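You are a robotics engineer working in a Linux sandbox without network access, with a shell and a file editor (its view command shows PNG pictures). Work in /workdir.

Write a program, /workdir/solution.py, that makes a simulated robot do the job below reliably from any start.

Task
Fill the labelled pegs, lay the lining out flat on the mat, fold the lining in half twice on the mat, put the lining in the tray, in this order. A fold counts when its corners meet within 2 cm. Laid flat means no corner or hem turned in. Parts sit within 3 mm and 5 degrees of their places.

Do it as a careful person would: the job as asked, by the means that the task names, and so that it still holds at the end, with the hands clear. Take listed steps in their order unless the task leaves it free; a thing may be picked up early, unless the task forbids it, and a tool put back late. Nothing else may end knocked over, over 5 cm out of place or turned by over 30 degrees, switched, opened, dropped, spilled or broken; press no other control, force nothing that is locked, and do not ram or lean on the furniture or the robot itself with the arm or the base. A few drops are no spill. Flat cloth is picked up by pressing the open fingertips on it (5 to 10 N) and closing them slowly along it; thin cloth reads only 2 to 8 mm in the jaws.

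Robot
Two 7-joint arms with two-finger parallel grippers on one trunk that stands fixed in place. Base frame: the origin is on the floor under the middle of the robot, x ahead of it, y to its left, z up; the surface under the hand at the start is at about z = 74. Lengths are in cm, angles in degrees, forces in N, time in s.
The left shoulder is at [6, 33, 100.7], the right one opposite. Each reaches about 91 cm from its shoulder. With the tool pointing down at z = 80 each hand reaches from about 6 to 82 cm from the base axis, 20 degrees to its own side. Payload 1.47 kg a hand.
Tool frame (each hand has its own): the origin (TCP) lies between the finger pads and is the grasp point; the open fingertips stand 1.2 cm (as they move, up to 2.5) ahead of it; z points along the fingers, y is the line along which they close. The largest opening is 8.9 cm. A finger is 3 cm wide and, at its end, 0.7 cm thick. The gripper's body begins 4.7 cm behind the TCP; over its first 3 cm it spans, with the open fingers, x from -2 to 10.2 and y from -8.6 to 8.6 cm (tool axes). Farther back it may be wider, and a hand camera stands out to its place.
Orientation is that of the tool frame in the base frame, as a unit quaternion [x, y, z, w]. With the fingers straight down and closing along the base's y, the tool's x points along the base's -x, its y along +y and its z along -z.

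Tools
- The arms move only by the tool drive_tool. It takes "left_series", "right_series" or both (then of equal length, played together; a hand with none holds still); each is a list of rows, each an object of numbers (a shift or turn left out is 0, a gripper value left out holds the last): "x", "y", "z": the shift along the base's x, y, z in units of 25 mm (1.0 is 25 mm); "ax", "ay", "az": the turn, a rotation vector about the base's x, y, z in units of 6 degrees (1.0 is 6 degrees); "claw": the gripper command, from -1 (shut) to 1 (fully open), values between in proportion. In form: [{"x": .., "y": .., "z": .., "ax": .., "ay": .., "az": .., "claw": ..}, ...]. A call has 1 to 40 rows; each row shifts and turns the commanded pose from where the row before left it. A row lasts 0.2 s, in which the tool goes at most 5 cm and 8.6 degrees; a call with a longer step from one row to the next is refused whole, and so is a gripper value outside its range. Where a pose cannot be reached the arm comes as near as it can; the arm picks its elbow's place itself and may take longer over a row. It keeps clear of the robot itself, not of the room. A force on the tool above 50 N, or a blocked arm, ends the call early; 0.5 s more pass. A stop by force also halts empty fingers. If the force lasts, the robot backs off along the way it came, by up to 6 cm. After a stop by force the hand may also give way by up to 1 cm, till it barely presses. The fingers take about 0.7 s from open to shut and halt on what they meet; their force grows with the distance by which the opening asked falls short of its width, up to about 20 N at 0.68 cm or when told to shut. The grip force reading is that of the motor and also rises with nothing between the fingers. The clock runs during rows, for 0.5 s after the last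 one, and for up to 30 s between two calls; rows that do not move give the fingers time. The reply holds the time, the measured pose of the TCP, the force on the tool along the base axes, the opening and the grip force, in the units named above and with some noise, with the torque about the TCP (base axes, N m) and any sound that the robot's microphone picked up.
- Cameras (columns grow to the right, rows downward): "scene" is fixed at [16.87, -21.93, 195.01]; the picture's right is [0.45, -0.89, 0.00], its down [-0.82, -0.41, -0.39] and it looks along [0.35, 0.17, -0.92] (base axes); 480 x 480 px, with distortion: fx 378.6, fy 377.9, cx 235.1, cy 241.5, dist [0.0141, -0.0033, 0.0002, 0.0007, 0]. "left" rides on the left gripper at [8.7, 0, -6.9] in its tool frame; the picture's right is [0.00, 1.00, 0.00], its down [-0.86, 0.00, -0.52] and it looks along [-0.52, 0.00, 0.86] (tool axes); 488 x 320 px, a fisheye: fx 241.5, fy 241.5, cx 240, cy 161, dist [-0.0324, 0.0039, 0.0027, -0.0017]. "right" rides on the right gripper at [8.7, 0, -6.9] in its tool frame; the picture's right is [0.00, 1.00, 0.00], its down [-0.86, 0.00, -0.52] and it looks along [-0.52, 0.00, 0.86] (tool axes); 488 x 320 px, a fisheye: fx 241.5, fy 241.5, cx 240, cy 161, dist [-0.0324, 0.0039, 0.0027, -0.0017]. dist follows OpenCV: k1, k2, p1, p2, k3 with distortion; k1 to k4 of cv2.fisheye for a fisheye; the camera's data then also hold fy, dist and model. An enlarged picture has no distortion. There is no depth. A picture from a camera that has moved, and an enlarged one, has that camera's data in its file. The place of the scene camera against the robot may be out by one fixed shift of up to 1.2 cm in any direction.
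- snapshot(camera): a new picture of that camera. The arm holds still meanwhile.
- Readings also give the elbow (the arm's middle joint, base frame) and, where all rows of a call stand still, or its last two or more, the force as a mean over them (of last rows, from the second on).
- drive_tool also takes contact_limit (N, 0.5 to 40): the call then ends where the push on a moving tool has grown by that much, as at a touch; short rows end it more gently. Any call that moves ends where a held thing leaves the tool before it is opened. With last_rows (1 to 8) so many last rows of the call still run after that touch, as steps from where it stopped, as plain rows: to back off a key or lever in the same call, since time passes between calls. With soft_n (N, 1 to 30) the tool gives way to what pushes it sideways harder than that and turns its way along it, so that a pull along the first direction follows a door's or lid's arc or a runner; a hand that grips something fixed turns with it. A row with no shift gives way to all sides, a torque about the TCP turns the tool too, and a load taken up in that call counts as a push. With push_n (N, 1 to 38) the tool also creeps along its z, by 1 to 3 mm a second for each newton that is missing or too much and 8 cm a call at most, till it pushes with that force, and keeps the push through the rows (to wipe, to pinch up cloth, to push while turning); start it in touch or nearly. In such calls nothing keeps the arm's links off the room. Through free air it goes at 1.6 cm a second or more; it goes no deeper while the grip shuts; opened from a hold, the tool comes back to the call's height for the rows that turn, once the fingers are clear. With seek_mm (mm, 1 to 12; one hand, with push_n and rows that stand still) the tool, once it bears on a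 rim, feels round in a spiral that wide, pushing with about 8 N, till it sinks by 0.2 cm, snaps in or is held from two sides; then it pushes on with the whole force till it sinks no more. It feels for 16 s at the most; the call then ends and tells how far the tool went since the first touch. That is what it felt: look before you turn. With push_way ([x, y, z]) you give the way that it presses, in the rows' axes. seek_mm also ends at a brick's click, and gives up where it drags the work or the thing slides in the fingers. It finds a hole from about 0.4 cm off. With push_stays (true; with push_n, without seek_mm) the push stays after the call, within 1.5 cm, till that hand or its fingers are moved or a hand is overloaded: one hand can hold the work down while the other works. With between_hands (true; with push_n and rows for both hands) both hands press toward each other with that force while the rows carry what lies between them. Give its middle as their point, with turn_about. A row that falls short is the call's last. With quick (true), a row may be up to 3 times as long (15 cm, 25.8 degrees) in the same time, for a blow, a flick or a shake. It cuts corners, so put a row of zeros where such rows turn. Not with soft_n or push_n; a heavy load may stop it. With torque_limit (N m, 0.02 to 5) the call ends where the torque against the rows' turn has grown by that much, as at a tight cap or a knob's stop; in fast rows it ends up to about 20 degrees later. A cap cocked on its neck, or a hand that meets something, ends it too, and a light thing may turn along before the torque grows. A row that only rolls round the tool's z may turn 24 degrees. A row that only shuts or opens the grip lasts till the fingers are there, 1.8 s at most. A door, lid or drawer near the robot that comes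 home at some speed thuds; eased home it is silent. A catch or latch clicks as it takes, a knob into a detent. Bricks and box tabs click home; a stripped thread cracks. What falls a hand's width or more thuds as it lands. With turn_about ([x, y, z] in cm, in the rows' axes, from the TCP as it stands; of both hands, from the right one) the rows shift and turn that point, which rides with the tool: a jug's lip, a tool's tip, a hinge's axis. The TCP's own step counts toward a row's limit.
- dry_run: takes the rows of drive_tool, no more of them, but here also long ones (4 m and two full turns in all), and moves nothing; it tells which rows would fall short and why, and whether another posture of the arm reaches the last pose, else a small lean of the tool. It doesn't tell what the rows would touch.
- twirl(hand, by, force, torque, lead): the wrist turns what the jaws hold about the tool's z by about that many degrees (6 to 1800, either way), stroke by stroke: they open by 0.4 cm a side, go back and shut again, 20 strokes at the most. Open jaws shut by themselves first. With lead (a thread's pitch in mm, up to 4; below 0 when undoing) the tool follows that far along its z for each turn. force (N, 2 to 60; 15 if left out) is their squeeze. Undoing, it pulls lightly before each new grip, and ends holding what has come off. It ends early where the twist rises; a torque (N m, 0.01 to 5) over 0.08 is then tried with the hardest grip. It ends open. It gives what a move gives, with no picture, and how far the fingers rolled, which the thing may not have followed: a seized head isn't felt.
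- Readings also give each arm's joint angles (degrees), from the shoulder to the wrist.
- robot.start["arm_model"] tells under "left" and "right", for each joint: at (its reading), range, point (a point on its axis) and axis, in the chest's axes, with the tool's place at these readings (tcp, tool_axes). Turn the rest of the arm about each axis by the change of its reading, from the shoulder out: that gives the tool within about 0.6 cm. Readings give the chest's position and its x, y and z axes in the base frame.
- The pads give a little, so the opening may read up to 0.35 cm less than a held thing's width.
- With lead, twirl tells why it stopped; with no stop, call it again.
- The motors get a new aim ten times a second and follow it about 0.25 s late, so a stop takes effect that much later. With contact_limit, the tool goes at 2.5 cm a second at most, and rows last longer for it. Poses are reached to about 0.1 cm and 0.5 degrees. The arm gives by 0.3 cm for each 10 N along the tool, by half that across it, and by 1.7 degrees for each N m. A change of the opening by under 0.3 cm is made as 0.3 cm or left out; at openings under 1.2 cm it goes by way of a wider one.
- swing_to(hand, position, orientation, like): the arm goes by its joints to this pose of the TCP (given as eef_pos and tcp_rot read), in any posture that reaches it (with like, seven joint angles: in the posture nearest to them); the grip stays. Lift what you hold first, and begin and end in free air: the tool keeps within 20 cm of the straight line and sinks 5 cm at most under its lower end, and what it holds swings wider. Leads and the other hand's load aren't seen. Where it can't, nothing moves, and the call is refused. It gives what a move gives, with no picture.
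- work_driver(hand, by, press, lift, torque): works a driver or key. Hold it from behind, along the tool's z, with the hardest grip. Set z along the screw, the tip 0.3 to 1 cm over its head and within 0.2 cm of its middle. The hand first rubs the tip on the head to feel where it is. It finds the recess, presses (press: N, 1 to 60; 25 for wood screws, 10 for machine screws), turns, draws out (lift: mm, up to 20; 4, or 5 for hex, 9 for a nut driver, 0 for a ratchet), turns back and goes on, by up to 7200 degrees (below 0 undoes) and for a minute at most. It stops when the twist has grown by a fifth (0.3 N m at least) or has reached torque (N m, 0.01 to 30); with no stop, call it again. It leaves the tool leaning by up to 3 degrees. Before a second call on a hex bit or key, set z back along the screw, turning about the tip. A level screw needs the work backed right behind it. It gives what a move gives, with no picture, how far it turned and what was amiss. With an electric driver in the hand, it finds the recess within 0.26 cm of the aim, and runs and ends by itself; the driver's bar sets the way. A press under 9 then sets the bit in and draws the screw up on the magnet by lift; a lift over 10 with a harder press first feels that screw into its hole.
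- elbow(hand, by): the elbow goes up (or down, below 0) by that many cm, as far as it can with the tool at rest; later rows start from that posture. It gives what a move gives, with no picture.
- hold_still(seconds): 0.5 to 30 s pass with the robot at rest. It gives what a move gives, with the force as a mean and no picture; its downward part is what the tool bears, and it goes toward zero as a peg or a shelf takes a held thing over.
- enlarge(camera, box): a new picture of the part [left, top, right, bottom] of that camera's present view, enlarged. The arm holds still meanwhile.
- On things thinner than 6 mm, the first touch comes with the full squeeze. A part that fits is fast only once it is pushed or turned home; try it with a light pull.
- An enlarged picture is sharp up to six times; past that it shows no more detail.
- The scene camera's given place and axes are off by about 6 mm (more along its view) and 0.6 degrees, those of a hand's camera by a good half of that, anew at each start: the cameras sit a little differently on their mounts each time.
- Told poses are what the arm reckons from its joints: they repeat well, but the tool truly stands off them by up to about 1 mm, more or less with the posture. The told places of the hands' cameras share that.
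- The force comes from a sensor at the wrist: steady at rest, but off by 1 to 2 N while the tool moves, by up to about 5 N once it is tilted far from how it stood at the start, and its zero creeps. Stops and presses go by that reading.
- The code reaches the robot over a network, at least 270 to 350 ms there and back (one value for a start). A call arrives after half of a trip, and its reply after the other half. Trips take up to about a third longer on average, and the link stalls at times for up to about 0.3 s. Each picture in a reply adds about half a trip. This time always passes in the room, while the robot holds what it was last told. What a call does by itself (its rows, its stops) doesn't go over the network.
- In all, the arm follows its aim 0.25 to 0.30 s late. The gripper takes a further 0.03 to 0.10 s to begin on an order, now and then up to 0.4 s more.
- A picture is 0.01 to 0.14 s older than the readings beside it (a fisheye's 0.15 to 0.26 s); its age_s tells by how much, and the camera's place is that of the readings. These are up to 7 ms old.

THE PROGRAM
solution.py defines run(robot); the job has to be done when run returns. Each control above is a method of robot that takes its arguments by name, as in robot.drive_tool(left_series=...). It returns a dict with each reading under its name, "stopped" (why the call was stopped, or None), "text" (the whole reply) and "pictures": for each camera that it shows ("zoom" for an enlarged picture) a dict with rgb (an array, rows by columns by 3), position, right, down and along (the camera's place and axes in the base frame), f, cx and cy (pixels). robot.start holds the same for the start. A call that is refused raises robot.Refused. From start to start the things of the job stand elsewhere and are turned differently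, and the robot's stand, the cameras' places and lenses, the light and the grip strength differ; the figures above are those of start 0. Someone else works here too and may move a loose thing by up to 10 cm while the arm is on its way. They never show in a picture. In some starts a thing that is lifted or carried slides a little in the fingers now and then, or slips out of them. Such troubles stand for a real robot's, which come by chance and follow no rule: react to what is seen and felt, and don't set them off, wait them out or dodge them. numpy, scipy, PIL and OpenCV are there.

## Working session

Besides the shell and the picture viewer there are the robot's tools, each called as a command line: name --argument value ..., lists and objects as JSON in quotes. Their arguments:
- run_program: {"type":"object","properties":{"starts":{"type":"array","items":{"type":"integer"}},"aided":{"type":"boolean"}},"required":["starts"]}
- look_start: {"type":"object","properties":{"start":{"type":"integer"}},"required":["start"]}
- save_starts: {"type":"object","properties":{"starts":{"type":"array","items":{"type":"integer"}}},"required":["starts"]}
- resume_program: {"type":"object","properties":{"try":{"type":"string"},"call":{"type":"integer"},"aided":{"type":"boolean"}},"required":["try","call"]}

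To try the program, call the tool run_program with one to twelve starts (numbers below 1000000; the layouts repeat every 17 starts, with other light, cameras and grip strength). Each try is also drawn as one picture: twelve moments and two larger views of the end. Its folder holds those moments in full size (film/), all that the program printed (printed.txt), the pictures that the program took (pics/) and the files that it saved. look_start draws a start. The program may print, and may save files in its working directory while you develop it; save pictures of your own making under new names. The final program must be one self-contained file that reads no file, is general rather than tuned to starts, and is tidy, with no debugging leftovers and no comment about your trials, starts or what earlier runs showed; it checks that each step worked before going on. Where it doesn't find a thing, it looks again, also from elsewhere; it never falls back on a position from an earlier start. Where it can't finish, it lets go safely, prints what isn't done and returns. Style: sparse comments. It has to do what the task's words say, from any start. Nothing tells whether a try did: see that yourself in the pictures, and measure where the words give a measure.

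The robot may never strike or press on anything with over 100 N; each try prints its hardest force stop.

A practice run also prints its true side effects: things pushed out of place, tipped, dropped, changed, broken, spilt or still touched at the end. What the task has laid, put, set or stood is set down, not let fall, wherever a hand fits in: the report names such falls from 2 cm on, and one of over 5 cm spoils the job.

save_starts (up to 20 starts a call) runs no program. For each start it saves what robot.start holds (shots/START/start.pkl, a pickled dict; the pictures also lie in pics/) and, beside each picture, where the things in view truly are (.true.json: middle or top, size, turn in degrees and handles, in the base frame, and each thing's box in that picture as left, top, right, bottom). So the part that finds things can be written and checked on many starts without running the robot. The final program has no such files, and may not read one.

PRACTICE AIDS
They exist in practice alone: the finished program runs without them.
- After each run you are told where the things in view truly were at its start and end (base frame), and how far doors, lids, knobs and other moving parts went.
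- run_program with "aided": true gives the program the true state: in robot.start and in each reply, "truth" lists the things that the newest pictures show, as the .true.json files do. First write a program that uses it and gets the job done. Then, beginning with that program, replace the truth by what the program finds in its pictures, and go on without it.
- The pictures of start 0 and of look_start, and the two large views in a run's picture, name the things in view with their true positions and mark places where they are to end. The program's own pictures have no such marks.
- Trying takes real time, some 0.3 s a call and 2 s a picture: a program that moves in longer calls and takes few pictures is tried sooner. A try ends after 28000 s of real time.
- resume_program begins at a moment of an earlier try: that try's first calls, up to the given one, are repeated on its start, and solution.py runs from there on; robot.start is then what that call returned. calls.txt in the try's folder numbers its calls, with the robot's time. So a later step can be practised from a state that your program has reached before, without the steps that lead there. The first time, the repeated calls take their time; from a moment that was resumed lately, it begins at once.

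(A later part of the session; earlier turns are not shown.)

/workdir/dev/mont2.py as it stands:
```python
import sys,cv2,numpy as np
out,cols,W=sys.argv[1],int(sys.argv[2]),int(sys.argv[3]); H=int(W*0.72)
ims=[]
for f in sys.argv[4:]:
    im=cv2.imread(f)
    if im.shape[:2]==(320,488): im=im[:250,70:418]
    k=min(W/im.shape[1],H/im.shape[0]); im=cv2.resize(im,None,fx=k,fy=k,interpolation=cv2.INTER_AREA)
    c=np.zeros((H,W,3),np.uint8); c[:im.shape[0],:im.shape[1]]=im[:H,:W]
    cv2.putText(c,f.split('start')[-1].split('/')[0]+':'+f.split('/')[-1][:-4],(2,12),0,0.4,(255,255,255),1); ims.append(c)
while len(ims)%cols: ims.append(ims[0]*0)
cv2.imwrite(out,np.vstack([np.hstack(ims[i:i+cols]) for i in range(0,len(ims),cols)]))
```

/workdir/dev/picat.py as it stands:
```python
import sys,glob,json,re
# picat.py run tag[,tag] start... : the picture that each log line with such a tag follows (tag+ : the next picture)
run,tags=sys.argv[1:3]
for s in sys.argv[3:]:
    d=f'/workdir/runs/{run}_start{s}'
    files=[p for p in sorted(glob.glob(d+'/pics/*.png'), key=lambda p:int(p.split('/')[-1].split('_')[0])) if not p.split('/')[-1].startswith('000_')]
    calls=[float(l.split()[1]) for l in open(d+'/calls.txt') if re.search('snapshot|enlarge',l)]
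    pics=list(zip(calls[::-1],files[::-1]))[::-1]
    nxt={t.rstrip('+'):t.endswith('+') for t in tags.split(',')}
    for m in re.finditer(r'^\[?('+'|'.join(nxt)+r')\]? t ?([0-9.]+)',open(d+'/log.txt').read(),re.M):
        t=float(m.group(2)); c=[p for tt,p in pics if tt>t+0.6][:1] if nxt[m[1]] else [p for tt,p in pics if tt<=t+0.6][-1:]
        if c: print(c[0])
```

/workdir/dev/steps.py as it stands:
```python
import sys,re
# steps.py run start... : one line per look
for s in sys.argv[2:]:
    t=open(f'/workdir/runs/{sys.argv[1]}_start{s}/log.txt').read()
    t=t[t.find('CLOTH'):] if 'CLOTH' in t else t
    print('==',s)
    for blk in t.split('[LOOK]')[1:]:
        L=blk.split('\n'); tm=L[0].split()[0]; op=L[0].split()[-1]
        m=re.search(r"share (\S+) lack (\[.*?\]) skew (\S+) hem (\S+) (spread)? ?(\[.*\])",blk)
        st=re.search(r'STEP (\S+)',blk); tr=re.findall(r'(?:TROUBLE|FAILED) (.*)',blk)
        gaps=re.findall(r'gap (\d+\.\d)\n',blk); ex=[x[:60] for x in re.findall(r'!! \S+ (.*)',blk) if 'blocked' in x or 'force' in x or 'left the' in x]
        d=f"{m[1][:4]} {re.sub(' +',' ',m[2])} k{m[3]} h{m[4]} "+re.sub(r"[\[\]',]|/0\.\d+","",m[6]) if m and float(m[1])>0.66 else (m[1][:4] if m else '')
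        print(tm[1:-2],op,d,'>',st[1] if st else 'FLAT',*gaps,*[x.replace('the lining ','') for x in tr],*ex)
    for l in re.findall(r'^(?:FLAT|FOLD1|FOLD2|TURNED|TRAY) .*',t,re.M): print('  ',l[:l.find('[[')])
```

```bash
cd /workdir; for s in 51 52 53 58 64; do python3 dev/steps.py 070 $s | cut -c1-140 | uniq -f2 -c | head -24; done
```

```text
      1 == 51
      1 208 0.24 0.24 > open is not in the fingers
      1 238 0.24 0.23 > open 37.9
      1 318 0.38 0.35 > open 33.8 29.9
      1 424 0.36 0.36 > open is not in the fingers
      1 485 0.27 0.26 > open 16.6 28.8
      1 594 0.32 0.31 > open is out of reach the robot refused elbow: 50 is not a number from -40 to 40 the robot refused elbow: 50 is not a number 
      1 == 52
      1 329 0.25 0.27 > open 42.5 30.3
      1 433 0.65 0.64 > open 46.5 25.8 the robot refused elbow: 50 is not a number from -40 to 40 the robot refused elbow: 50 is not a number from -
      1 == 53
      1 201 0.28 0.29 > open 41.3 31.0
      1 311 0.45 0.41 > open 39.4 31.3
      1 418 0.23 0.22 > open 37.8 29.2
      1 523 0.39 0.39 > open is not in the fingers stopped in row 2 (right hand): the held thing left the tool;
      1 583 0.36 0.34 > open 33.5 the robot refused elbow: 50 is not a number from -40 to 40 the robot refused elbow: 50 is not a number from -40 to
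      1 == 58
      1 190 0.26 0.27 > open 36.2
      1 264 0.82 0.81 [ 7.1 -2.5 5.6 0.6] k-4.6 h1.8 +0.4/93 +0.4/92 -1.1/93 +0.4/87 > comb
      1 312 0.69 0.62 > stretch
      1 327 0.83 0.86 [1.5 0. 5.6 0.6] k3.3 h0.8 +0.6/82 +0.6/88 -1.2/79 +0.2/91 > stretch
      1 343 0.93 0.61 > stretch
      1 362 0.75 0.45 > open 46.6 31.7 cannot be carried there
      1 454 0.27 0.26 > open is out of reach the robot refused elbow: 50 is not a number from -40 to 40 the robot refused elbow: 50 is not a number 
      1 == 64
      1 253 0.27 0.28 > open 37.4
      1 328 0.73 0.70 [-0.7 13.2 1.7 0.1] k10.3 h4.8 -2.3/67 -0.2/125 +0.3/88 -0.1/118 > align
      1 345 0.75 0.72 [-0.6 13.2 0.6 1.4] k8.9 h5.2 -0.9/80 -0.2/124 +0.1/88 +0.1/92 > comb the far hem is too short
      1 348 0.75 0.72 [-0.6 13.2 0.6 1.4] k9.0 h5.2 -0.9/81 -0.1/125 +0.2/88 +0.1/92 > stretch is out of reach
      1 358 0.75 0.72 [-0.7 13.3 0.6 1.4] k9.0 h5.1 -0.8/81 -0.2/124 +0.2/87 +0.1/92 > stretch is out of reach
      1 368 0.75 0.72 [-0.6 13.2 0.6 1.4] k8.9 h5.1 -0.8/81 -0.2/124 +0.1/87 +0.1/91 > stretch is out of reach
      1 378 0.75 0.72 [-0.6 13.1 0.6 1.4] k8.8 h5.2 -0.9/81 -0.1/125 +0.1/88 +0.1/92 > turn stopped in row 40 (right hand): the force on the tool pa
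      1 399 0.61 0.58 > align
      1 421 0.58 0.56 > open 44.1 is not in the fingers
      1 516 0.53 0.50 > open 41.9 26.8
      1 624 0.76 0.76 [0.1 9. 5.1 0. ] k-2.0 h3.6 -2.0/85 +0.0/94 +0.1/87 -0.8/77 > comb the robot refused elbow: 50 is not a number from -40 to 40
      1 668 0.68 0.71 [4.2 7.7 2.9 7.8] k1.6 h0.4 +0.5/89 +0.3/90 -0.9/89 +0.5/91 > turn
      1 692 0.71 0.73 [ 0.3 10. 0.4 10.2] k-1.9 h1.1 +0.1/94 -1.0/88 +0.4/91 +0.5/89 > turn
      1 716 0.73 0.72 [ 0. 13.7 0.2 9.3] k-1.1 h0.6 +0.2/94 +0.3/91 +0.3/96 +0.1/90 > comb the far hem is too short
      1 719 0.73 0.72 [ 0. 13.7 0.1 9.3] k-1.1 h0.6 +0.2/94 +0.3/91 +0.4/95 +0.1/89 > turn
      1 743 0.68 0.70 [ 0.2 12.8 0.5 9.8] k2.5 h2.0 +0.1/90 +0.5/90 +0.1/90 +0.1/94 > turn
      1 767 0.68 0.65 > comb the far hem is too short
      1 770 0.68 0.65 > turn the robot refused elbow: 50 is not a number from -40 to 40 stopped in row 12 (left hand): the arm was blocked (forearm 
      1 788 0.7 0.67 [ 1.6 13.5 0. 11.1] k-2.8 h2.0 +0.4/91 +0.2/89 +0.1/95 +0.3/90 > turn stopped in row 12 (left hand): the arm was blocked (forea
      1 807 0.72 0.69 [ 3.2 11.4 -1.1 10.1] k-3.7 h1.4 +0.5/92 +0.3/89 +0.2/93 -1.2/82 > comb the far hem is too short
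      1 811 0.72 0.69 [ 3.1 11.3 -1.2 9.5] k-3.4 h1.5 +0.4/93 +0.3/89 +0.2/93 -0.6/95 > turn
      1 835 0.74 0.76 [0.6 8.2 0.4 9.9] k0.6 h0.6 +0.1/91 +0.1/94 +0.1/91 +0.4/91 > turn
      1 861 0.72 0.69 [ 0. 15.3 0.5 9.3] k0.2 h1.2 +0.1/92 +0.0/93 +0.4/91 +0.4/95 > comb the far hem is too short
```

```bash
cd /workdir; for s in 55 57 60 61 62 65 66; do echo == $s; grep -E "^(CHECK|ANEW|FLAT|FOLD1|FOLD2|CURL|TURNED|TRAY|in well)" runs/070_start$s/log.txt | sed 's/\[\[.*//' | cut -c1-130; done
```

```text
== 55
FLAT t 510.4 gaps [39.2, 39.8, 32.7, 32.8, 51.6, 51.0] open 1.0 top 74.8 
FOLD1 t 536.5 gaps [39.4, 39.4, 2.8, 1.0, 39.0, 39.9] open 0.51 top 75.7 
CHECK [-0.3  0.2  0.7 -0.3] -0.6
FOLD2 t 610.0 gaps [1.1, 1.5, 2.6, 1.0, 1.7, 2.2] open 0.26 top 76.6 
CHECK [ 0.4 -0.2  1.2 -0.7] 0.2
CURL t 668.9 gaps [1.1, 1.5, 2.6, 1.1, 1.7, 2.2] open 0.26 top 76.7 
TURNED t 717.9 gaps [1.1, 1.6, 2.7, 1.1, 1.7, 2.4] open 0.26 top 76.8 
CHECK [ 0.9 -0.9  0.  -0.4] 0.2
TRAY t 762.3 gaps [0.8, 2.6, 3.5, 1.0, 1.4, 3.5] open 0.26 top 77.5 
ANEW the tray is not in view
== 57
FLAT t 735.3 gaps [39.5, 39.4, 32.3, 32.5, 51.1, 51.0] open 1.0 top 74.6 
FOLD1 t 763.1 gaps [39.7, 39.5, 0.4, 0.5, 39.7, 39.5] open 0.51 top 75.4 
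CHECK [0.3 1.2 0.2 0.5] 0.1
FOLD2 t 831.1 gaps [2.1, 0.9, 0.4, 1.1, 1.1, 1.8] open 0.25 top 76.4 
CHECK [-0.1  0.6  0.9 -0.6] -0.3
CURL t 885.7 gaps [2.0, 0.7, 0.4, 1.2, 0.8, 1.8] open 0.25 top 76.3 
TURNED t 935.4 gaps [2.2, 0.9, 0.3, 1.1, 1.0, 2.0] open 0.25 top 76.3 
CHECK [ 0.5 -0.9 -0.2  0.1] -0.7
TRAY t 979.9 gaps [0.5, 0.5, 0.2, 0.6, 0.4, 0.5] open 0.26 top 76.2 
ANEW the tray is not in view
== 60
FLAT t 630.2 gaps [39.5, 39.5, 32.1, 32.5, 51.2, 50.9] open 0.99 top 74.8 
FOLD1 t 656.6 gaps [39.5, 39.4, 0.4, 0.2, 39.7, 39.2] open 0.52 top 75.5 
CHECK [-0.2  1.6  0.2  0.9] -0.5
FOLD2 t 721.4 gaps [1.2, 1.3, 0.4, 1.0, 1.0, 1.4] open 0.26 top 76.7 
CHECK [-0.7  0.3  1.   0.3] 0.4
CURL t 776.5 gaps [1.0, 1.1, 0.4, 1.1, 0.7, 1.1] open 0.26 top 76.6 
TURNED t 825.4 gaps [1.0, 1.1, 0.3, 0.9, 0.8, 1.0] open 0.26 top 76.7 
CHECK [ 0.6  0.2 -0.7  0. ] 0.5
TRAY t 869.0 gaps [1.3, 0.4, 0.2, 1.2, 0.4, 1.0] open 0.25 top 76.4 
ANEW the tray is not in view
== 61
FLAT t 589.8 gaps [39.4, 39.4, 32.5, 32.2, 50.8, 51.2] open 1.0 top 74.5 
FOLD1 t 627.3 gaps [39.6, 39.4, 0.2, 0.4, 39.4, 39.6] open 0.51 top 75.4 
CHECK [-0.3  0.5 -0.3 -0.3] 0.2
FOLD2 t 698.4 gaps [0.7, 0.4, 0.3, 0.3, 0.5, 0.6] open 0.27 top 75.9 
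CHECK [-0.4  0.2  0.5 -0.5] -0.5
CURL t 754.0 gaps [0.7, 0.4, 0.3, 0.3, 0.5, 0.6] open 0.25 top 76.1 
TURNED t 796.2 gaps [0.7, 0.4, 0.3, 0.3, 0.5, 0.6] open 0.26 top 76.0 
CHECK [ 0.8 -0.3  0.   0.2] -0.3
TRAY t 841.9 gaps [0.9, 0.5, 0.3, 0.4, 0.5, 0.9] open 0.26 top 76.5 
ANEW the tray is not in view
== 62
FLAT t 425.1 gaps [39.3, 39.4, 31.6, 32.5, 50.5, 51.0] open 0.99 top 75.0 
FOLD1 t 451.9 gaps [39.4, 39.4, 0.3, 0.5, 39.4, 39.4] open 0.52 top 75.4 
CHECK [0.2 1.5 0.2 0.4] -0.7
FOLD2 t 517.5 gaps [1.7, 1.3, 0.2, 0.7, 1.4, 1.7] open 0.25 top 76.2 
CHECK [-0.5  0.7  0.9  0.4] 0.3
CURL t 577.1 gaps [1.7, 1.3, 0.2, 0.6, 1.4, 1.7] open 0.25 top 76.2 
TURNED t 617.4 gaps [1.6, 1.1, 0.4, 0.6, 1.2, 1.6] open 0.26 top 76.3 
CHECK [ 0.4 -0.1 -0.5  0.1] 0.2
TRAY t 662.6 gaps [1.1, 0.9, 0.6, 0.5, 0.7, 1.1] open 0.26 top 76.8 
ANEW the tray is not in view
== 65
FLAT t 784.2 gaps [39.2, 39.5, 32.7, 32.3, 50.7, 51.4] open 1.0 top 74.6 
FOLD1 t 811.5 gaps [39.4, 39.5, 0.4, 0.2, 39.2, 39.7] open 0.5 top 75.4 
CHECK [-0.1  0.6  0.  -0.3] -0.3
FOLD2 t 881.2 gaps [0.4, 0.7, 0.2, 0.2, 0.6, 0.5] open 0.27 top 75.9 
CHECK [-0.3  0.3  0.7 -0.5] -0.2
CURL t 936.4 gaps [0.4, 0.6, 0.1, 0.2, 0.5, 0.4] open 0.25 top 76.0 
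TURNED t 986.1 gaps [0.5, 0.7, 0.2, 0.2, 0.7, 0.5] open 0.26 top 76.0 
CHECK [ 0.4 -0.8 -0.4 -0.2] -0.4
TRAY t 1030.9 gaps [0.4, 0.6, 0.4, 0.2, 0.4, 0.5] open 0.26 top 76.6 
ANEW the tray is not in view
== 66
FLAT t 760.6 gaps [39.0, 39.4, 32.5, 32.2, 50.8, 50.9] open 1.0 top 74.6 
FOLD1 t 788.1 gaps [39.4, 39.3, 0.7, 0.2, 39.5, 39.2] open 0.5 top 75.5 
CHECK [0.2 1.2 0.4 0.3] -0.8
FOLD2 t 858.7 gaps [1.0, 0.7, 0.3, 0.2, 0.9, 0.8] open 0.27 top 76.1 
CHECK [-0.1  0.4  1.  -0. ] -0.2
CURL t 917.5 gaps [0.6, 0.8, 0.4, 0.1, 0.6, 0.8] open 0.25 top 75.7 
TURNED t 958.3 gaps [0.6, 0.7, 0.4, 0.2, 0.5, 0.7] open 0.26 top 75.8 
CHECK [ 1.   0.1 -0.1  0.2] -0.2
TRAY t 1003.8 gaps [0.4, 0.4, 0.4, 0.2, 0.2, 0.5] open 0.26 top 76.2 
ANEW the tray is not in view
```

```bash
cd /workdir; for s in 55 57 60 61 62 65 66; do python3 dev/steps.py 070 $s | cut -c1-150 | sed '/> FLAT/q'; done; grep -h "close" runs/070_start*/log.txt | tr '\n' ' '
```

```text
== 55
224 0.27 0.28 > open 35.4
307 0.65 0.62 > open 45.1 30.3
390 0.87 0.86 [3.3 0. 3. 0.4] k-0.8 h1.3 -0.2/130 +0.3/87 +0.7/83 -1.1/86 > comb
434 0.8 0.82 [6.3 0.1 6. 0. ] k-0.5 h0.5 +0.1/97 +0.7/82 +0.7/82 +0.1/92 > stretch
450 0.99 0.95 [0.6 0.5 0. 1.4] k1.3 h0.4 +0.0/91 +0.3/89 +0.6/83 +0.2/91 > stretch
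464 1.0 0.97 [0.1 0.3 0. 0.8] k-0.8 h0.4 +0.1/94 +0.3/87 +0.4/87 +0.3/88 > FLAT
== 57
311 0.25 0.26 > open 32.7
397 0.68 0.67 [ 4.8 0.7 12. 0. ] k-4.1 h2.0 +0.1/90 -7.3/30 -0.2/126 +0.3/88 > comb
445 0.61 0.64 > stretch
461 0.63 0.62 > stretch
477 0.75 0.73 [ 5. -0.6 8.7 0.7] k-4.7 h1.2 +0.2/89 -1.5/71 -0.3/104 +0.4/80 > stretch
494 0.69 0.67 [ 5. 0. 10.1 4. ] k1.8 h2.4 +0.5/78 -1.6/69 +0.2/82 +0.2/85 > turn
519 0.61 0.58 > turn
544 0.73 0.74 [8.6 4. 2.7 0. ] k-1.4 h1.1 +0.2/88 +0.2/87 +0.2/90 -0.8/64 > stretch
560 0.73 0.75 [9.3 0. 4.2 0.1] k2.3 h1.5 -0.5/76 +0.2/87 -1.0/77 +0.5/84 > stretch
576 0.77 0.77 [8.4 0.1 4.6 0. ] k-5.7 h0.9 +0.5/99 +0.5/79 +0.5/89 -1.2/74 > stretch
592 0.72 0.74 [9.4 0. 4.1 0.3] k2.8 h1.7 -0.6/76 +0.3/85 -1.0/77 -1.0/76 > comb
641 0.86 0.85 [2.1 0.3 5.6 0. ] k0.2 h1.2 +0.2/91 -0.2/91 -0.6/84 +0.1/93 > stretch
658 0.98 0.96 [1.5 0. 0.1 0.3] k0.5 h0.7 +0.1/93 -0.1/93 +0.4/87 +0.2/92 > stretch
673 0.99 0.97 [1.2 0.3 0. 0.2] k0.6 h0.3 +0.1/93 +0.1/90 +0.4/89 +0.2/92 > stretch
688 1.0 0.98 [0.6 0.4 0. 0.4] k0.3 h0.3 +0.2/92 +0.1/88 +0.5/87 +0.1/92 > FLAT
== 60
306 0.3 0.32 > open 39.2 29.0
409 0.87 0.88 [0. 1.2 2.8 1.1] k1.3 h2.9 +0.3/90 +0.1/90 -1.2/73 -2.5/63 > comb
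453 0.72 0.71 [ 6.4 -0.4 8.2 1.2] k-0.5 h2.4 +0.3/91 -1.2/73 -0.1/146 +0.2/93 > stretch
469 0.68 0.68 [6.2 0. 7.6 1.8] k3.1 h3.8 +0.3/82 -0.9/78 -0.1/129 +0.3/92 > stretch
486 0.77 0.76 [ 3.7 -0.4 6.4 1. ] k-4.0 h2.6 +0.1/87 -1.2/77 -0.1/100 +0.5/85 > stretch
501 0.9 0.89 [0. 6.8 0.4 0. ] k-4.2 h3.2 +0.1/87 +0.8/82 +0.6/85 +0.4/89 > turn
529 0.83 0.79 [-3.4 9.8 0.2 7.3] k3.4 h1.2 +0.4/79 +0.5/88 -0.8/98 +0.3/91 > turn
553 0.94 0.93 [ 0.4 5.2 -0.1 0.5] k-1.9 h0.8 +0.3/92 +0.8/85 +0.1/91 +0.5/89 > stretch
569 0.97 0.96 [2.2 0. 0. 0.6] k-2.7 h0.9 +0.3/92 +0.5/85 +0.1/90 +0.4/90 > stretch
584 0.99 0.98 [-0.1 0.1 0. 0.3] k-0.8 h0.3 +0.5/90 +0.3/86 +0.1/91 +0.5/89 > FLAT
== 61
258 0.24 0.22 > open 35.1 26.4
370 0.86 0.91 [3.9 0.2 3. 0.5] k1.0 h2.6 -1.1/81 +0.6/97 +0.1/103 +0.1/96 > stretch
388 0.86 0.90 [3.5 0.9 0. 1.7] k-3.2 h3.0 -1.2/80 +0.4/100 +0.1/101 -0.7/76 > stretch
406 0.94 0.93 [-0. 0.8 -0.1 1.1] k-0.2 h2.7 -1.1/76 -0.3/105 +0.2/92 +0.5/82 > stretch
422 0.95 0.93 [-0. 0.9 0.4 0.6] k-0.3 h2.2 -0.9/79 -0.3/103 +0.2/93 +0.3/86 > stretch
437 0.96 0.95 [0.2 0. 0.1 0.1] k-0.7 h2.3 -0.8/81 -0.2/103 +0.1/95 +0.4/86 > stretch
453 0.97 0.95 [3.9 0. 0.2 0.4] k0.1 h2.0 +0.8/82 +0.2/103 +0.1/94 +0.3/86 > turn
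483 0.84 0.81 [-1.8 11. -1.4 7.4] k1.8 h1.1 +0.1/88 +0.1/98 +0.2/90 +0.2/92 > turn
509 0.95 0.94 [-0. 3.8 0.4 1. ] k-1.4 h1.4 +0.1/95 +0.4/86 +0.3/95 +0.5/94 > stretch
525 0.97 0.98 [1. 0. 0.4 0.7] k-2.7 h0.4 +0.1/100 +0.4/83 +0.1/99 +0.5/93 > stretch
541 1.0 0.99 [0. 0.1 0. 0.6] k-0.1 h0.4 +0.2/93 +0.4/85 +0.3/94 +0.5/94 > FLAT
== 62
214 0.23 0.25 > open 28.0 29.1
317 0.76 0.79 [4.8 2.3 0.7 0.2] k-2.3 h4.0 -0.6/120 -0.1/140 +0.1/93 -0.2/76 > comb
362 0.86 0.88 [0.9 0.7 3.1 0. ] k-1.7 h2.9 +0.1/96 -1.3/54 -0.6/90 +0.6/86 > stretch
378 0.99 0.97 [0. 0. 0.9 0.4] k-0.0 h0.5 +0.1/90 +0.1/91 +0.3/88 +0.5/88 > FLAT
== 65
222 0.23 0.24 > open 38.2 is not in the fingers
320 0.25 0.24 > open 40.6 25.0
428 0.69 0.70 [1.1 7.7 0.3 7.1] k2.2 h4.4 -0.2/124 +0.2/91 -2.4/56 -0.6/112 > comb
477 0.78 0.73 [-0.3 8. 0.9 8.1] k-0.2 h2.9 +0.2/93 -0.2/92 -2.3/57 +0.5/90 > turn
503 0.75 0.71 [-0.2 11.4 0.7 7.2] k2.7 h1.6 -0.1/105 -0.8/79 -1.0/90 +0.1/92 > turn
527 0.74 0.70 [ 3.3 9.9 -2.4 7.7] k-2.0 h2.7 -0.8/77 -0.8/91 -0.5/83 -0.3/122 > comb
577 0.87 0.81 [-2.1 9.6 -2. 8.3] k-1.7 h1.6 +0.8/93 -0.9/113 +0.2/100 +0.2/89 > turn
601 0.93 0.87 [-0.7 8.3 0.5 1.4] k0.4 h1.0 -1.5/100 +0.5/91 +0.1/94 +0.3/89 > stretch
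618 0.94 0.91 [1.2 0.9 0. 1.3] k-1.4 h1.9 -1.4/101 +0.4/85 +0.2/91 +0.4/88 > stretch
633 0.98 0.96 [0.4 0.8 0. 0.5] k0.1 h0.7 -1.7/95 +0.2/88 +0.2/89 +0.3/89 > 0
659 0.94 0.92 [0.8 1.9 0. 1.2] k3.2 h0.8 -3.0/76 +0.1/91 +0.2/88 +0.3/89 > stretch
675 0.95 0.92 [0.7 0.5 0. 1.9] k2.6 h1.0 -2.1/84 +0.1/87 +0.3/86 +0.3/88 > stretch
694 0.95 0.96 [0. 0.4 0.2 0.1] k-0.5 h0.5 -1.7/91 +0.1/86 +0.2/88 +0.3/85 > wipe
721 1.0 0.96 [0.3 1.2 0. 1.1] k-0.9 h0.8 +0.7/87 +0.3/85 +0.2/88 +0.2/89 > stretch
737 1.0 0.96 [0.5 0.5 0. 1. ] k0.4 h0.5 +0.7/84 +0.1/88 +0.3/86 +0.3/88 > FLAT
== 66
257 0.29 0.31 > open 45.5 31.5
371 0.73 0.72 [-3. 12.4 0.9 8.7] k2.3 h2.4 +0.5/87 +0.5/87 +0.1/92 -0.2/113 > comb the far hem is too short
375 0.73 0.72 [-2.3 12.5 0.9 8.7] k1.8 h2.3 +0.5/87 +0.5/88 +0.1/92 -0.2/113 > turn
402 0.73 0.72 [ 0.3 13.1 -0.2 5.6] k-3.9 h3.7 +0.2/92 +0.6/92 -0.1/119 -0.9/134 > align
422 0.71 0.71 [-0. 16.2 5.3 2.8] k-0.9 h1.9 +0.4/85 +0.3/88 +0.4/100 +0.3/90 > stretch
438 0.86 0.86 [0. 4.1 0.5 4.3] k-1.5 h1.8 +0.2/91 +0.4/86 -0.3/107 +0.2/90 > stretch
454 0.92 0.92 [0.6 3.3 0.2 0. ] k-2.2 h2.6 +0.2/89 +0.3/86 -0.3/109 +0.3/88 > stretch
469 0.9 0.90 [0. 6.9 0.3 0.9] k-3.5 h0.4 +0.1/88 +0.2/85 +0.3/101 +0.3/89 > stretch
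485 0.91 0.92 [0.4 3.1 0. 0.5] k-1.6 h2.0 +0.1/89 +0.3/89 -0.1/103 +0.2/89 > stretch
500 0.91 0.91 [0. 3.3 0.4 0.6] k-1.5 h2.2 +0.2/88 +0.4/86 -0.2/108 +0.3/88 > 2
532 0.89 0.88 [0. 8.1 1.5 0.4] k-2.9 h0.4 +0.1/90 +0.4/87 +0.2/102 +0.2/90 > comb
580 0.82 0.82 [3.9 3.7 3. 0. ] k-1.0 h2.1 +0.1/90 -0.9/76 -0.1/113 +0.3/90 > stretch
596 0.88 0.89 [0. 6.2 0.7 0.5] k-1.9 h0.9 +0.3/80 +0.6/82 +0.4/100 +0.2/91 > stretch
612 0.87 0.90 [0. 6.1 0.3 0.6] k-1.5 h0.7 +0.3/80 +0.2/88 +0.3/101 +0.3/90 > stretch
628 0.87 0.88 [0. 6.8 0.8 1.1] k-1.5 h0.6 +0.3/81 +0.3/91 +0.1/102 +0.3/90 > turn
655 0.87 0.84 [-3.1 10.8 -2.5 8.9] k3.6 h0.3 +0.2/92 +0.7/93 +0.2/92 +0.3/93 > turn
680 0.86 0.85 [-0.3 11.1 -0.3 0.1] k5.2 h3.9 +0.5/89 +0.4/89 +0.1/91 +0.2/90 > stretch
697 0.98 0.96 [ 1.8 0.8 -0.3 0.4] k1.6 h0.2 +0.4/92 +0.1/93 +0.3/89 +0.2/91 > stretch
712 1.0 0.98 [ 0.4 0.8 -0.2 -0. ] k0.3 h0.4 +0.5/91 +0.1/92 +0.3/89 +0.1/87 > FLAT
  close 0 0.2/91/0.04   close 1 0.2/87/0.03   close 3 0.2/89/0.03   close 2 0.2/88/0.03   close 0 0.2/90/0.03   close 1 0.3/87/0.04   close 3 0.2/89/0.03   close 2 0.4/89/0.06   close 0 0.3/92/0.03   close 1 0.3/87/0.03   close 3 0.3/91/0.03   close 2 0.2/90/0.03   close 0 0.2/91/0.03   close 1 0.1/88/0.05   close 3 0.4/93/0.06   close 2 0.5/90/0.03   close 0 0.1/91/0.03   close 1 0.4/92/0.05   close 3 0.5/88/0.04   close 2 0.3/88/0.04   close 0 0.5/87/0.03   close 1 0.2/89/0.03   close 3 0.1/90/0.04   close 2 0.3/86/0.03   close 0 0.2/94/0.03   close 1 0.1/89/0.04   close 3 0.3/88/0.03   close 2 0.3/87/0.03 
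```

```bash
cd /workdir; python3 dev/mont2.py tmp/m.png 6 260 $(python3 dev/picat.py 070 LOOK 64 | head -24) $(python3 dev/picat.py 070 LOOK 58 | head -6); grep -h -A1 ELBOW runs/070_start{51,52,53,58,64}/log.txt | awk '!s[$0]++' | cut -c1-150 | grep ELBOW | head -20
```

```text
ELBOW right [33.11, -32.39, 112.99] [170.1, -64.4, -94.2, 88.1, -64.0, 87.1, -81.9]
ELBOW right [33.11, -32.3, 112.98] [170.2, -64.4, -94.2, 88.0, -64.0, 87.1, -81.9]
ELBOW right [33.09, -32.3, 113.1] [170.3, -64.3, -94.1, 87.9, -64.0, 87.2, -81.9]
ELBOW right [15.49, -60.13, 108.71] [99.5, -78.0, -68.1, 165.4, -66.2, 83.7, -2.1]
ELBOW right [16.01, -59.69, 109.3] [101.9, -79.0, -54.3, 159.4, -53.2, 91.3, -2.7]
ELBOW right [16.01, -59.69, 109.3] [101.9, -79.0, -54.4, 159.3, -53.2, 91.3, -2.7]
ELBOW right [23.42, -55.2, 110.19] [117.5, -71.8, -85.9, 122.7, -72.6, 83.5, -55.8]
ELBOW right [22.89, -54.59, 112.2] [117.2, -68.9, -78.8, 119.5, -66.4, 88.8, -57.2]
ELBOW right [22.89, -54.59, 112.2] [117.3, -68.8, -78.9, 119.5, -66.4, 88.9, -57.2]
ELBOW right [22.89, -54.6, 112.31] [117.3, -68.7, -78.8, 119.3, -66.3, 89.0, -57.3]
ELBOW right [14.4, -6.92, 112.31] [83.2, 66.3, -88.2, 88.9, -113.3, -88.7, 174.9]
ELBOW right [14.4, -6.92, 112.31] [83.2, 66.3, -88.1, 88.9, -113.3, -88.8, 174.9]
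ELBOW right [14.4, -6.92, 112.31] [83.1, 66.3, -88.1, 88.8, -113.3, -88.8, 175.0]
ELBOW right [14.4, -6.92, 112.31] [83.1, 66.3, -88.1, 88.8, -113.3, -88.9, 175.0]
ELBOW right [10.69, -6.41, 113.19] [91.1, 64.4, -88.1, 118.8, 68.0, 76.4, -114.7]
ELBOW left [-11.7, 13.11, 113.91] [-37.0, -64.5, 82.6, 142.7, 68.8, 73.9, -38.8]
ELBOW left [-12.39, 13.5, 113.59] [-35.4, -65.2, 82.2, 143.5, 69.1, 74.6, -38.6]
```

View /workdir/tmp/m.png

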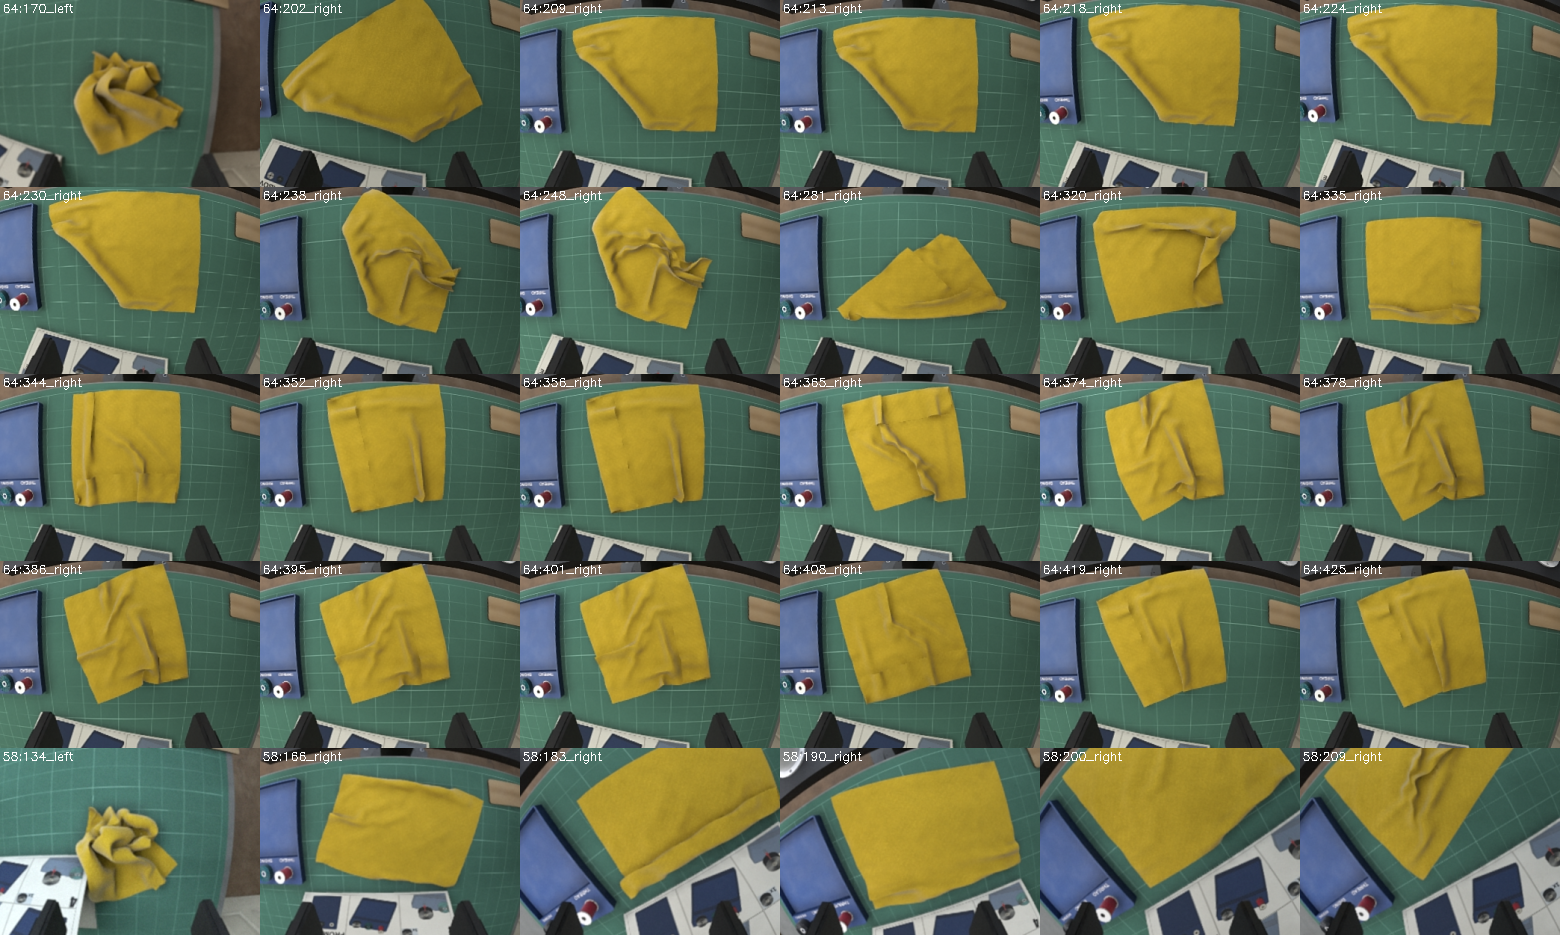

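```bash
cd /workdir; for s in 51 52 53 58 64 55 57; do echo == $s; grep -h "^STEP" runs/070_start$s/log.txt | head -14 | python3 -c "
import sys,re
for l in sys.stdin:
    n=l.split()[1]; j=eval(l[l.index('[['):]); print(n.ljust(8),*[' '.join(f'{v:5.0f}' for v in x)+'  |' for x in j])
"; done
```

```text
== 51
open        16    26   -20    70    10   102  -175  |     1    -1    -7   108    -1    89  -174  |
open        16    26   -20    70    10   102  -175  |    -1    -1    -5   107    -2    90  -174  |
open         5   -14     2   124     2    86  -163  |    26    47     5    34     4   113  -149  |
open        -7   -14    13   124     4    86  -166  |    42    18   -15    67    12   109  -151  |
open         1   -14     5   124     3    86  -165  |    66    25   -53    66    25   113  -160  |
open        -6   -14    13   124     4    86  -166  |   162   -44   -91    66   -32   115  -120  |
== 52
open        29    30   -27    64    15   104  -176  |    88   -22   -83   106   -19    94  -157  |
open        87   -41   -63   123   -26    94  -133  |   164   -57   -74    64   -47   124  -112  |
== 53
open        17    27   -18    69    10   102  -175  |     1    -1    -7   108    -2    89  -174  |
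open        25   -14   -16   124    -2    86  -159  |    46    18   -22    68    14   109  -153  |
open        -2   -14     8   124     4    86  -164  |   162   -43   -91    66   -31   115  -121  |
open        -2   -14     8   124     4    86  -165  |   162   -50   -82    66   -39   119  -116  |
open        -0    17    22    84    -0    96  -157  |   108   -70   -64   102   -52   121  -124  |
== 58
open         4    29    13    64    -2   102  -164  |    10    -1   -16   108    -2    89  -174  |
comb       -12   -15    18   124     6    86  -167  |    31    16    -2    69     9   108  -149  |
stretch      9    -6     6   126     4    71   -70  |    25    42    -2    52  -175   -95    59  |
stretch      2   -10     8   125     4    78  -148  |    35    29   -10    68  -170   -94    47  |
stretch     13   -22     2   139     4    74  -135  |    23    45    -2    48  -176   -95    59  |
open        23   -19    -7   137     1    74  -132  |    23    44    -3    50  -175   -95    56  |
open        14    -7     1   123     3    74  -160  |    24    41    -2    52  -175   -95    66  |
== 64
open       146   -56   -90    64   -49   117  -140  |    -4    -2    -2   108    -2    89  -175  |
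align       50   -18   -38   124    -7    86  -154  |    24    36    12    54     2   104  -146  |
comb        37   -16   -26   124    -3    86  -157  |    33    17    -5    68     9   108  -150  |
stretch     36   -16   -26   124    -4    86  -157  |    33    17    -5    68     9   108  -150  |
stretch     39   -14   -27   120    -1    89  -157  |    37    11    -4    80     6    99  -148  |
stretch     39   -16   -26   122    -2    88  -156  |    36    12    -3    78     6   100  -149  |
turn        38   -14   -26   120    -1    90  -157  |    36    11    -4    79     6    99  -148  |
align        3   -14     3   125     3    86  -164  |    43    18   -18    67    13   110  -152  |
open       -14   -15    19   124     6    86  -168  |    51    28   -33    57    22   114  -154  |
open         8   -14    -0   124     2    86  -163  |    59    21   -40    68    19   111  -157  |
comb        -2   -14     8   124     4    86  -165  |   167   -29  -115    67   -14   109  -132  |
turn        14   -14    -6   124     1    86  -162  |    75    36   -79    65    40   120  -170  |
turn       -27   -17    30   124     9    86  -170  |    69    27   -60    66    28   114  -163  |
comb       -43   -20    44   124    13    87  -175  |   168   -28  -116    68   -14   109  -133  |
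== 55
open       -10    23    18    74    -4   100  -167  |    -8    -1     2   108    -2    89  -174  |
open        13    45    29    42   -12   110  -146  |     6    -1   -12   108    -2    89  -174  |
comb        -3   -14    10   124     4    86  -165  |    37    35     2    41    10   116  -138  |
stretch     19   -15   -11   125     0    85  -161  |    27    36    24    42    -2   115  -134  |
stretch     14   -14    -6   125     1    85  -162  |    30    35    17    42     2   115  -135  |
open       148    18  -145   124    10    87  -172  |    21    -4   -17    94    -3   106   173  |
open       147    17  -144   124    10    87  -172  |    13    -4    -9    94    -3   105   172  |
open       147    18  -144   124    10    87  -172  |    14    -3   -10    94    -3   106   172  |
open       146    18  -144   124    10    87  -172  |    15    -4   -11    94    -3   106   172  |
open       146    18  -143   124    10    87  -172  |    16    -3   -12    94    -3   106   172  |
open       145    18  -143   124    11    86  -173  |    12    -3    -8    94    -2   106   172  |
open       144    18  -142   124    11    87  -173  |    13    -4   -10    94    -3   106   171  |
open       144    19  -142   124    11    87  -173  |    12    -4    -8    94    -3   105   172  |
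open       144    18  -142   124    11    87  -173  |    14    -4   -10    94    -3   106   171  |
== 57
open        46    51   -85    68    42   113   143  |    -9    -1     2   107    -1    89  -174  |
comb        35   -16   -25   124    -3    86  -158  |    34    39    10    35     6   118  -136  |
stretch     13   -14    -5   124     1    86  -162  |    27    39    27    37    -5   117  -132  |
stretch     10   -14    -2   124     2    86  -163  |    31    40    19    34    -1   119  -133  |
stretch     19   -14   -11   124    -0    86  -161  |    28    41    26    34    -5   119  -132  |
turn         8   -14    -1   124     2    86  -163  |    28    37    23    40    -2   116  -132  |
turn         6    16    34    73     1   106  -140  |     1    -1    -8   108    -2    90  -174  |
stretch    -43   -20    44   124    13    88  -175  |    36    39     6    35     7   118  -137  |
stretch   -106    28   124   123   -16    89  -144  |    38    38     0    37    11   118  -138  |
stretch    -95    38   118   123   -24    92  -134  |    35    38     6    37     7   117  -137  |
comb      -103    30   122   123   -18    89  -141  |    38    38     0    36    11   118  -138  |
stretch   -124    20   138   124    -9    86  -151  |    29    38    22    38    -2   116  -133  |
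stretch    -94    39   118   123   -25    93  -134  |    29    38    22    37    -2   117  -133  |
stretch    -97    36   119   123   -23    92  -136  |    28    40    26    36    -5   118  -132  |
```

```bash
cd /workdir; sed -n '/^CLOTH/,/t421/p' runs/070_start64/log.txt | cut -c1-250
```

```text
CLOTH 247.6
[LOOK] t253.7 r287  [[55.5,29.2,74.1],[47.8,17.0,76.1],[66.9,22.4,74.1],[59.2,37.2,74.1]] 0.27
  share 0.289 lack [ 9.5 16.9 11.1 19.7] skew 2.5 hem 3.8 spread ['-0.7/137/0.31', '+0.2/97/0.04', '-1.3/88/0.44', '-2.2/72/0.29'] 24
STEP open [[145.8, -56.5, -89.5, 64.3, -48.6, 116.8, -140.1], [-4.5, -1.5, -1.8, 108.0, -1.5, 89.1, -174.6]]
corner {'tip': [59.1, 37.1], 'inward': [0.4, -0.9], 'crooked': 0.11, 'angle': 98.9, 'runs': [8.6, 5.6]} 21
[pinched] t271.5 r330 l[ 58.5  32.6  79.3 153. ] F[ 0.1 -0.1 -0.7] w0.24/26.4 [[55.4,29.3,74.1],[47.7,17.0,76.1],[67.1,23.2,74.1],[62.9,37.1,74.1]] 0.29
[trailed] t281.8 r362 l[ 43.   36.3  81.8 130.3] F[ 0.3 -0.6 -0.3] w0.24/26.6 [[48.6,14.8,74.1],[44.7,0.1,74.1],[45.9,25.4,74.1],[42.5,30.4,74.1]] 0.36
tail {'tip': [44.5, -0.7], 'inward': [-0.2, 1.0], 'crooked': 0.05, 'angle': 86.5, 'runs': [12.2, 7.4]} 6
[pinched] t294.3 r398 r[ 45.4   3.8  79.2 -32.5] F[0.4 0.  0. ] w0.24/22.8 [[48.8,14.9,74.1],[46.2,2.6,75.1],[45.9,25.4,74.1],[42.5,30.5,74.1]] 0.36
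[taut] t300.5 r416 l[ 29.9  19.3 104.  130.4] F[ 0.  -3.3 -0.4] w0.24/26.6 r[ 30.1 -18.6 104.  -43.2] F[ 0.3  2.8 -0.4] w0.24/22.6 [[27.0,4.6,76.4],[30.7,-19.8,99.9],[34.3,2.2,85.9],[30.0,23.6,90.9]] 0.29
gap 37.4
[touched] t307.0 r435 l[ 51.2  14.1  77.2 130.5] F[-0.9 -1.5  6.5] w0.24/27.2 [[26.9,4.2,75.1],[53.7,-22.8,76.3],[44.7,-0.6,74.1],[47.1,20.6,75.9]] 0.61
[released] t311.4 r446  [[27.6,5.3,75.1],[53.7,-22.9,76.3],[45.3,-0.5,74.1],[51.4,22.0,75.4]] 0.68
   {'tip': [26.8, 5.2], 'inward': [1.0, -0.1], 'crooked': 0.03, 'angle': 85.1, 'runs': [12.2, 12.2]} 6 37.5
[triangle] t315.9 r456  [[27.6,5.3,75.1],[53.7,-22.9,76.3],[45.3,-0.5,74.1],[51.4,22.0,75.4]] 0.68
area 0.72
[touched] t318.8 r461 r[ 54.8 -19.9  77.  -43.1] F[0.7 0.4 0.6] w0.24/22.9 [[27.6,5.2,75.1],[54.7,-21.8,74.1],[45.3,-0.5,74.1],[51.4,22.0,75.4]] 0.66
[released] t323.4 r469  [[27.7,5.4,75.1],[49.0,-27.2,74.1],[45.3,-2.2,74.1],[53.7,21.5,75.3]] 0.73
[LOOK] t328.1 r473  [[27.7,5.4,75.1],[49.0,-27.2,74.1],[45.3,-2.2,74.1],[53.7,21.5,75.3]] 0.73
  share 0.708 lack [-0.7 13.2  1.7  0.1] skew 10.3 hem 4.8 spread ['-2.3/67/0.12', '-0.2/125/0.11', '+0.3/88/0.03', '-0.1/118/0.03'] 31
STEP align [[49.5, -18.0, -37.6, 124.1, -6.7, 86.2, -154.0], [23.7, 36.1, 11.5, 53.5, 2.2, 104.1, -145.8]]
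turn 14 [50.8 -3.4] -31
[dragged] t340.8 r496 l[43.8  7.8 76.6 74.5] F[-1.   0.1  2.8] w0.0/22.8 r[  36.4  -19.2   76.7 -105.7] F[ 1.9 -0.5  4.4] w0.0/22.6 [[24.2,12.9,75.1],[27.9,-25.8,74.1],[37.5,-2.1,74.1],[56.0,14.1,75.2]] 0.74
[LOOK] t345.8 r505  [[24.2,12.9,75.1],[27.6,-25.8,74.1],[37.5,-2.1,74.1],[56.0,14.1,75.2]] 0.75
  share 0.721 lack [-0.6 13.2  0.6  1.4] skew 8.9 hem 5.2 spread ['-0.9/80/0.07', '-0.2/124/0.04', '+0.1/88/0.03', '+0.1/92/0.05'] 3
STEP comb [[36.6, -15.8, -26.4, 124.1, -3.4, 85.8, -157.4], [33.2, 17.4, -4.6, 68.1, 9.4, 108.4, -149.6]]
TROUBLE the far hem is too short
[LOOK] t348.9 r509  [[24.2,12.9,75.1],[27.6,-25.8,74.1],[37.5,-2.1,74.1],[56.0,14.1,75.2]] 0.75
  share 0.72 lack [-0.6 13.2  0.6  1.4] skew 9.0 hem 5.2 spread ['-0.9/81/0.06', '-0.1/125/0.04', '+0.2/88/0.03', '+0.1/92/0.05'] 3
STEP stretch [[36.5, -16.0, -26.4, 124.5, -3.8, 85.5, -157.4], [33.2, 17.2, -4.6, 68.4, 9.3, 108.4, -149.8]]
pair (2, 1)
TROUBLE the lining is out of reach
[LOOK] t358.6 r521  [[24.2,12.9,75.1],[27.6,-25.8,74.1],[37.5,-2.1,74.1],[56.0,14.1,75.2]] 0.75
  share 0.722 lack [-0.7 13.3  0.6  1.4] skew 9.0 hem 5.1 spread ['-0.8/81/0.08', '-0.2/124/0.06', '+0.2/87/0.04', '+0.1/92/0.05'] 3
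STEP stretch [[38.8, -14.3, -27.1, 120.2, -1.4, 89.0, -156.8], [36.6, 10.6, -3.9, 79.8, 5.5, 98.7, -148.5]]
pair (2, 1)
TROUBLE the lining is out of reach
[LOOK] t368.2 r533  [[24.2,12.9,75.1],[27.6,-25.8,74.1],[37.5,-2.1,74.1],[56.0,14.1,75.2]] 0.75
  share 0.721 lack [-0.6 13.2  0.6  1.4] skew 8.9 hem 5.1 spread ['-0.8/81/0.09', '-0.2/124/0.06', '+0.1/87/0.03', '+0.1/91/0.05'] 3
STEP stretch [[38.9, -15.7, -26.3, 121.9, -2.4, 87.6, -156.0], [36.0, 11.7, -3.1, 77.6, 5.8, 99.8, -148.6]]
pair (2, 1)
TROUBLE the lining is out of reach
[LOOK] t378.0 r547  [[24.2,12.9,75.1],[27.6,-25.8,74.1],[37.5,-2.1,74.1],[56.0,14.1,75.2]] 0.75
  share 0.722 lack [-0.6 13.1  0.6  1.4] skew 8.8 hem 5.2 spread ['-0.9/81/0.09', '-0.1/125/0.06', '+0.1/88/0.04', '+0.1/92/0.05'] 3
STEP turn [[37.5, -13.7, -26.0, 119.7, -1.2, 89.6, -157.2], [36.4, 11.0, -3.8, 79.2, 5.5, 99.1, -148.4]]
turn 14 [41.  -5.9] -93
   !! 394.4 stopped in row 40 (right hand): the force on the tool passed its limit at 50 N (the readings are from after the stop); the commanded pose is now the measured one
[dragged] t394.4 r578 l[42.9  5.8 76.6 55.7] F[-0.1 -0.6 -0.5] w0.0/22.6 r[  26.9  -17.1   76.5 -124.9] F[0.2 0.3 0.2] w0.0/22.9 [[41.7,15.1,74.2],[19.7,-9.7,72.6],[38.4,-1.6,74.1],[60.3,8.5,75.2]] 0.61
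[LOOK] t399.8 r587  [[41.7,15.1,74.2],[19.7,-9.7,72.6],[38.4,-1.6,74.1],[60.3,8.5,75.2]] 0.61
  share 0.583 lack [-9.3 21.9 -4.1 19.6] skew -3.2 hem 3.3 spread ['-0.2/132/0.05', '+0.2/88/0.02', '-0.0/130/0.16', '-1.9/83/0.09'] 44
STEP align [[3.4, -14.4, 3.2, 124.6, 2.7, 85.6, -164.3], [43.0, 18.5, -18.2, 67.2, 13.1, 109.5, -152.2]]
turn 14 [42.5 -3.4] -44
[dragged] t414.1 r612 l[41.2  7.2 76.6 67.7] F[-0.6 -0.1  2.7] w0.0/23.3 r[  30.6  -18.6   76.5 -112.4] F[ 2.2 -1.6  4.3] w0.0/21.6 [[41.0,14.7,74.8],[20.0,-7.8,73.4],[38.4,-1.6,74.1],[60.3,8.5,75.2]] 0.57
[LOOK] t421.0 r622  [[41.1,15.1,74.4],[20.0,-8.0,73.4],[38.4,-1.6,74.1],[60.3,8.5,75.2]] 0.58
```

```bash
cd /workdir; python3 dev/mont2.py tmp/m.png 7 222 $(python3 dev/picat.py 070 LOOK,trailed+,triangle 51 53); grep -h -A1 "^\[low\]" runs/070_start*/log.txt | grep -v "^\[low\|^--" | cut -c1-200
```

```text
[-21.31, 33.9, 112.6] [8.1, -74.7, 34.9, 170.1, 33.5, 82.6, 104.2] [-4.9, -44.81, 125.81] [50.0, -42.6, 8.8, 163.5, 6.9, 58.9, -37.1]
[-10.11, 48.57, 120.3] [45.1, -58.9, 4.3, 170.8, 3.8, 68.1, 136.0] [-3.31, -42.3, 127.42] [49.6, -36.1, 12.2, 159.7, 8.7, 56.1, -35.2]
[-4.6, 55.1, 117.59] [-119.0, 65.2, 164.7, 172.1, -14.4, 72.8, 148.9] [-3.2, -44.4, 126.6] [53.3, -39.5, 6.5, 162.0, 5.3, 57.5, -34.5]
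[-14.49, 35.19, 122.2] [16.0, -51.0, 42.5, 159.6, 34.6, 66.8, 121.1] [-15.12, -47.7, 115.6] [35.7, -70.1, 3.8, 174.2, 3.7, 75.9, -53.7]
[-15.89, 42.5, 118.51] [28.0, -62.6, 21.0, 170.5, 19.4, 71.5, 121.5] [-2.51, -43.9, 127.11] [54.5, -37.7, 6.5, 160.8, 4.7, 56.9, -33.3]
[-5.2, 38.81, 127.7] [37.9, -33.9, 25.5, 156.4, 16.8, 55.8, 139.9] [-4.8, -53.29, 119.61] [59.4, -60.5, -11.1, 170.9, -10.1, 69.3, -32.8]
[-10.51, 34.41, 125.39] [17.8, -40.4, 44.7, 154.1, 31.3, 60.9, 128.2] [-21.12, -20.7, 102.11] [163.5, 93.7, -129.2, 164.3, 53.0, 103.6, -93.8]
[-2.7, 51.49, 122.3] [62.4, -53.5, -9.5, 168.5, -8.6, 64.6, 150.9] [-0.61, -41.31, 128.51] [55.5, -30.9, 8.0, 156.5, 5.3, 54.5, -31.2]
[-20.2, 18.9, 99.5] [-20.2, -98.4, 53.3, 161.6, 57.3, 108.6, 85.3] [1.41, -41.7, 128.79] [62.8, -29.3, 1.3, 155.9, 0.9, 53.7, -26.8]
[5.2, 44.5, 128.09] [-100.8, 32.5, 164.6, 157.2, -10.3, 54.6, 162.4] [-1.39, -55.69, 118.51] [67.7, -62.9, -19.6, 170.6, -18.1, 71.9, -25.6]
```

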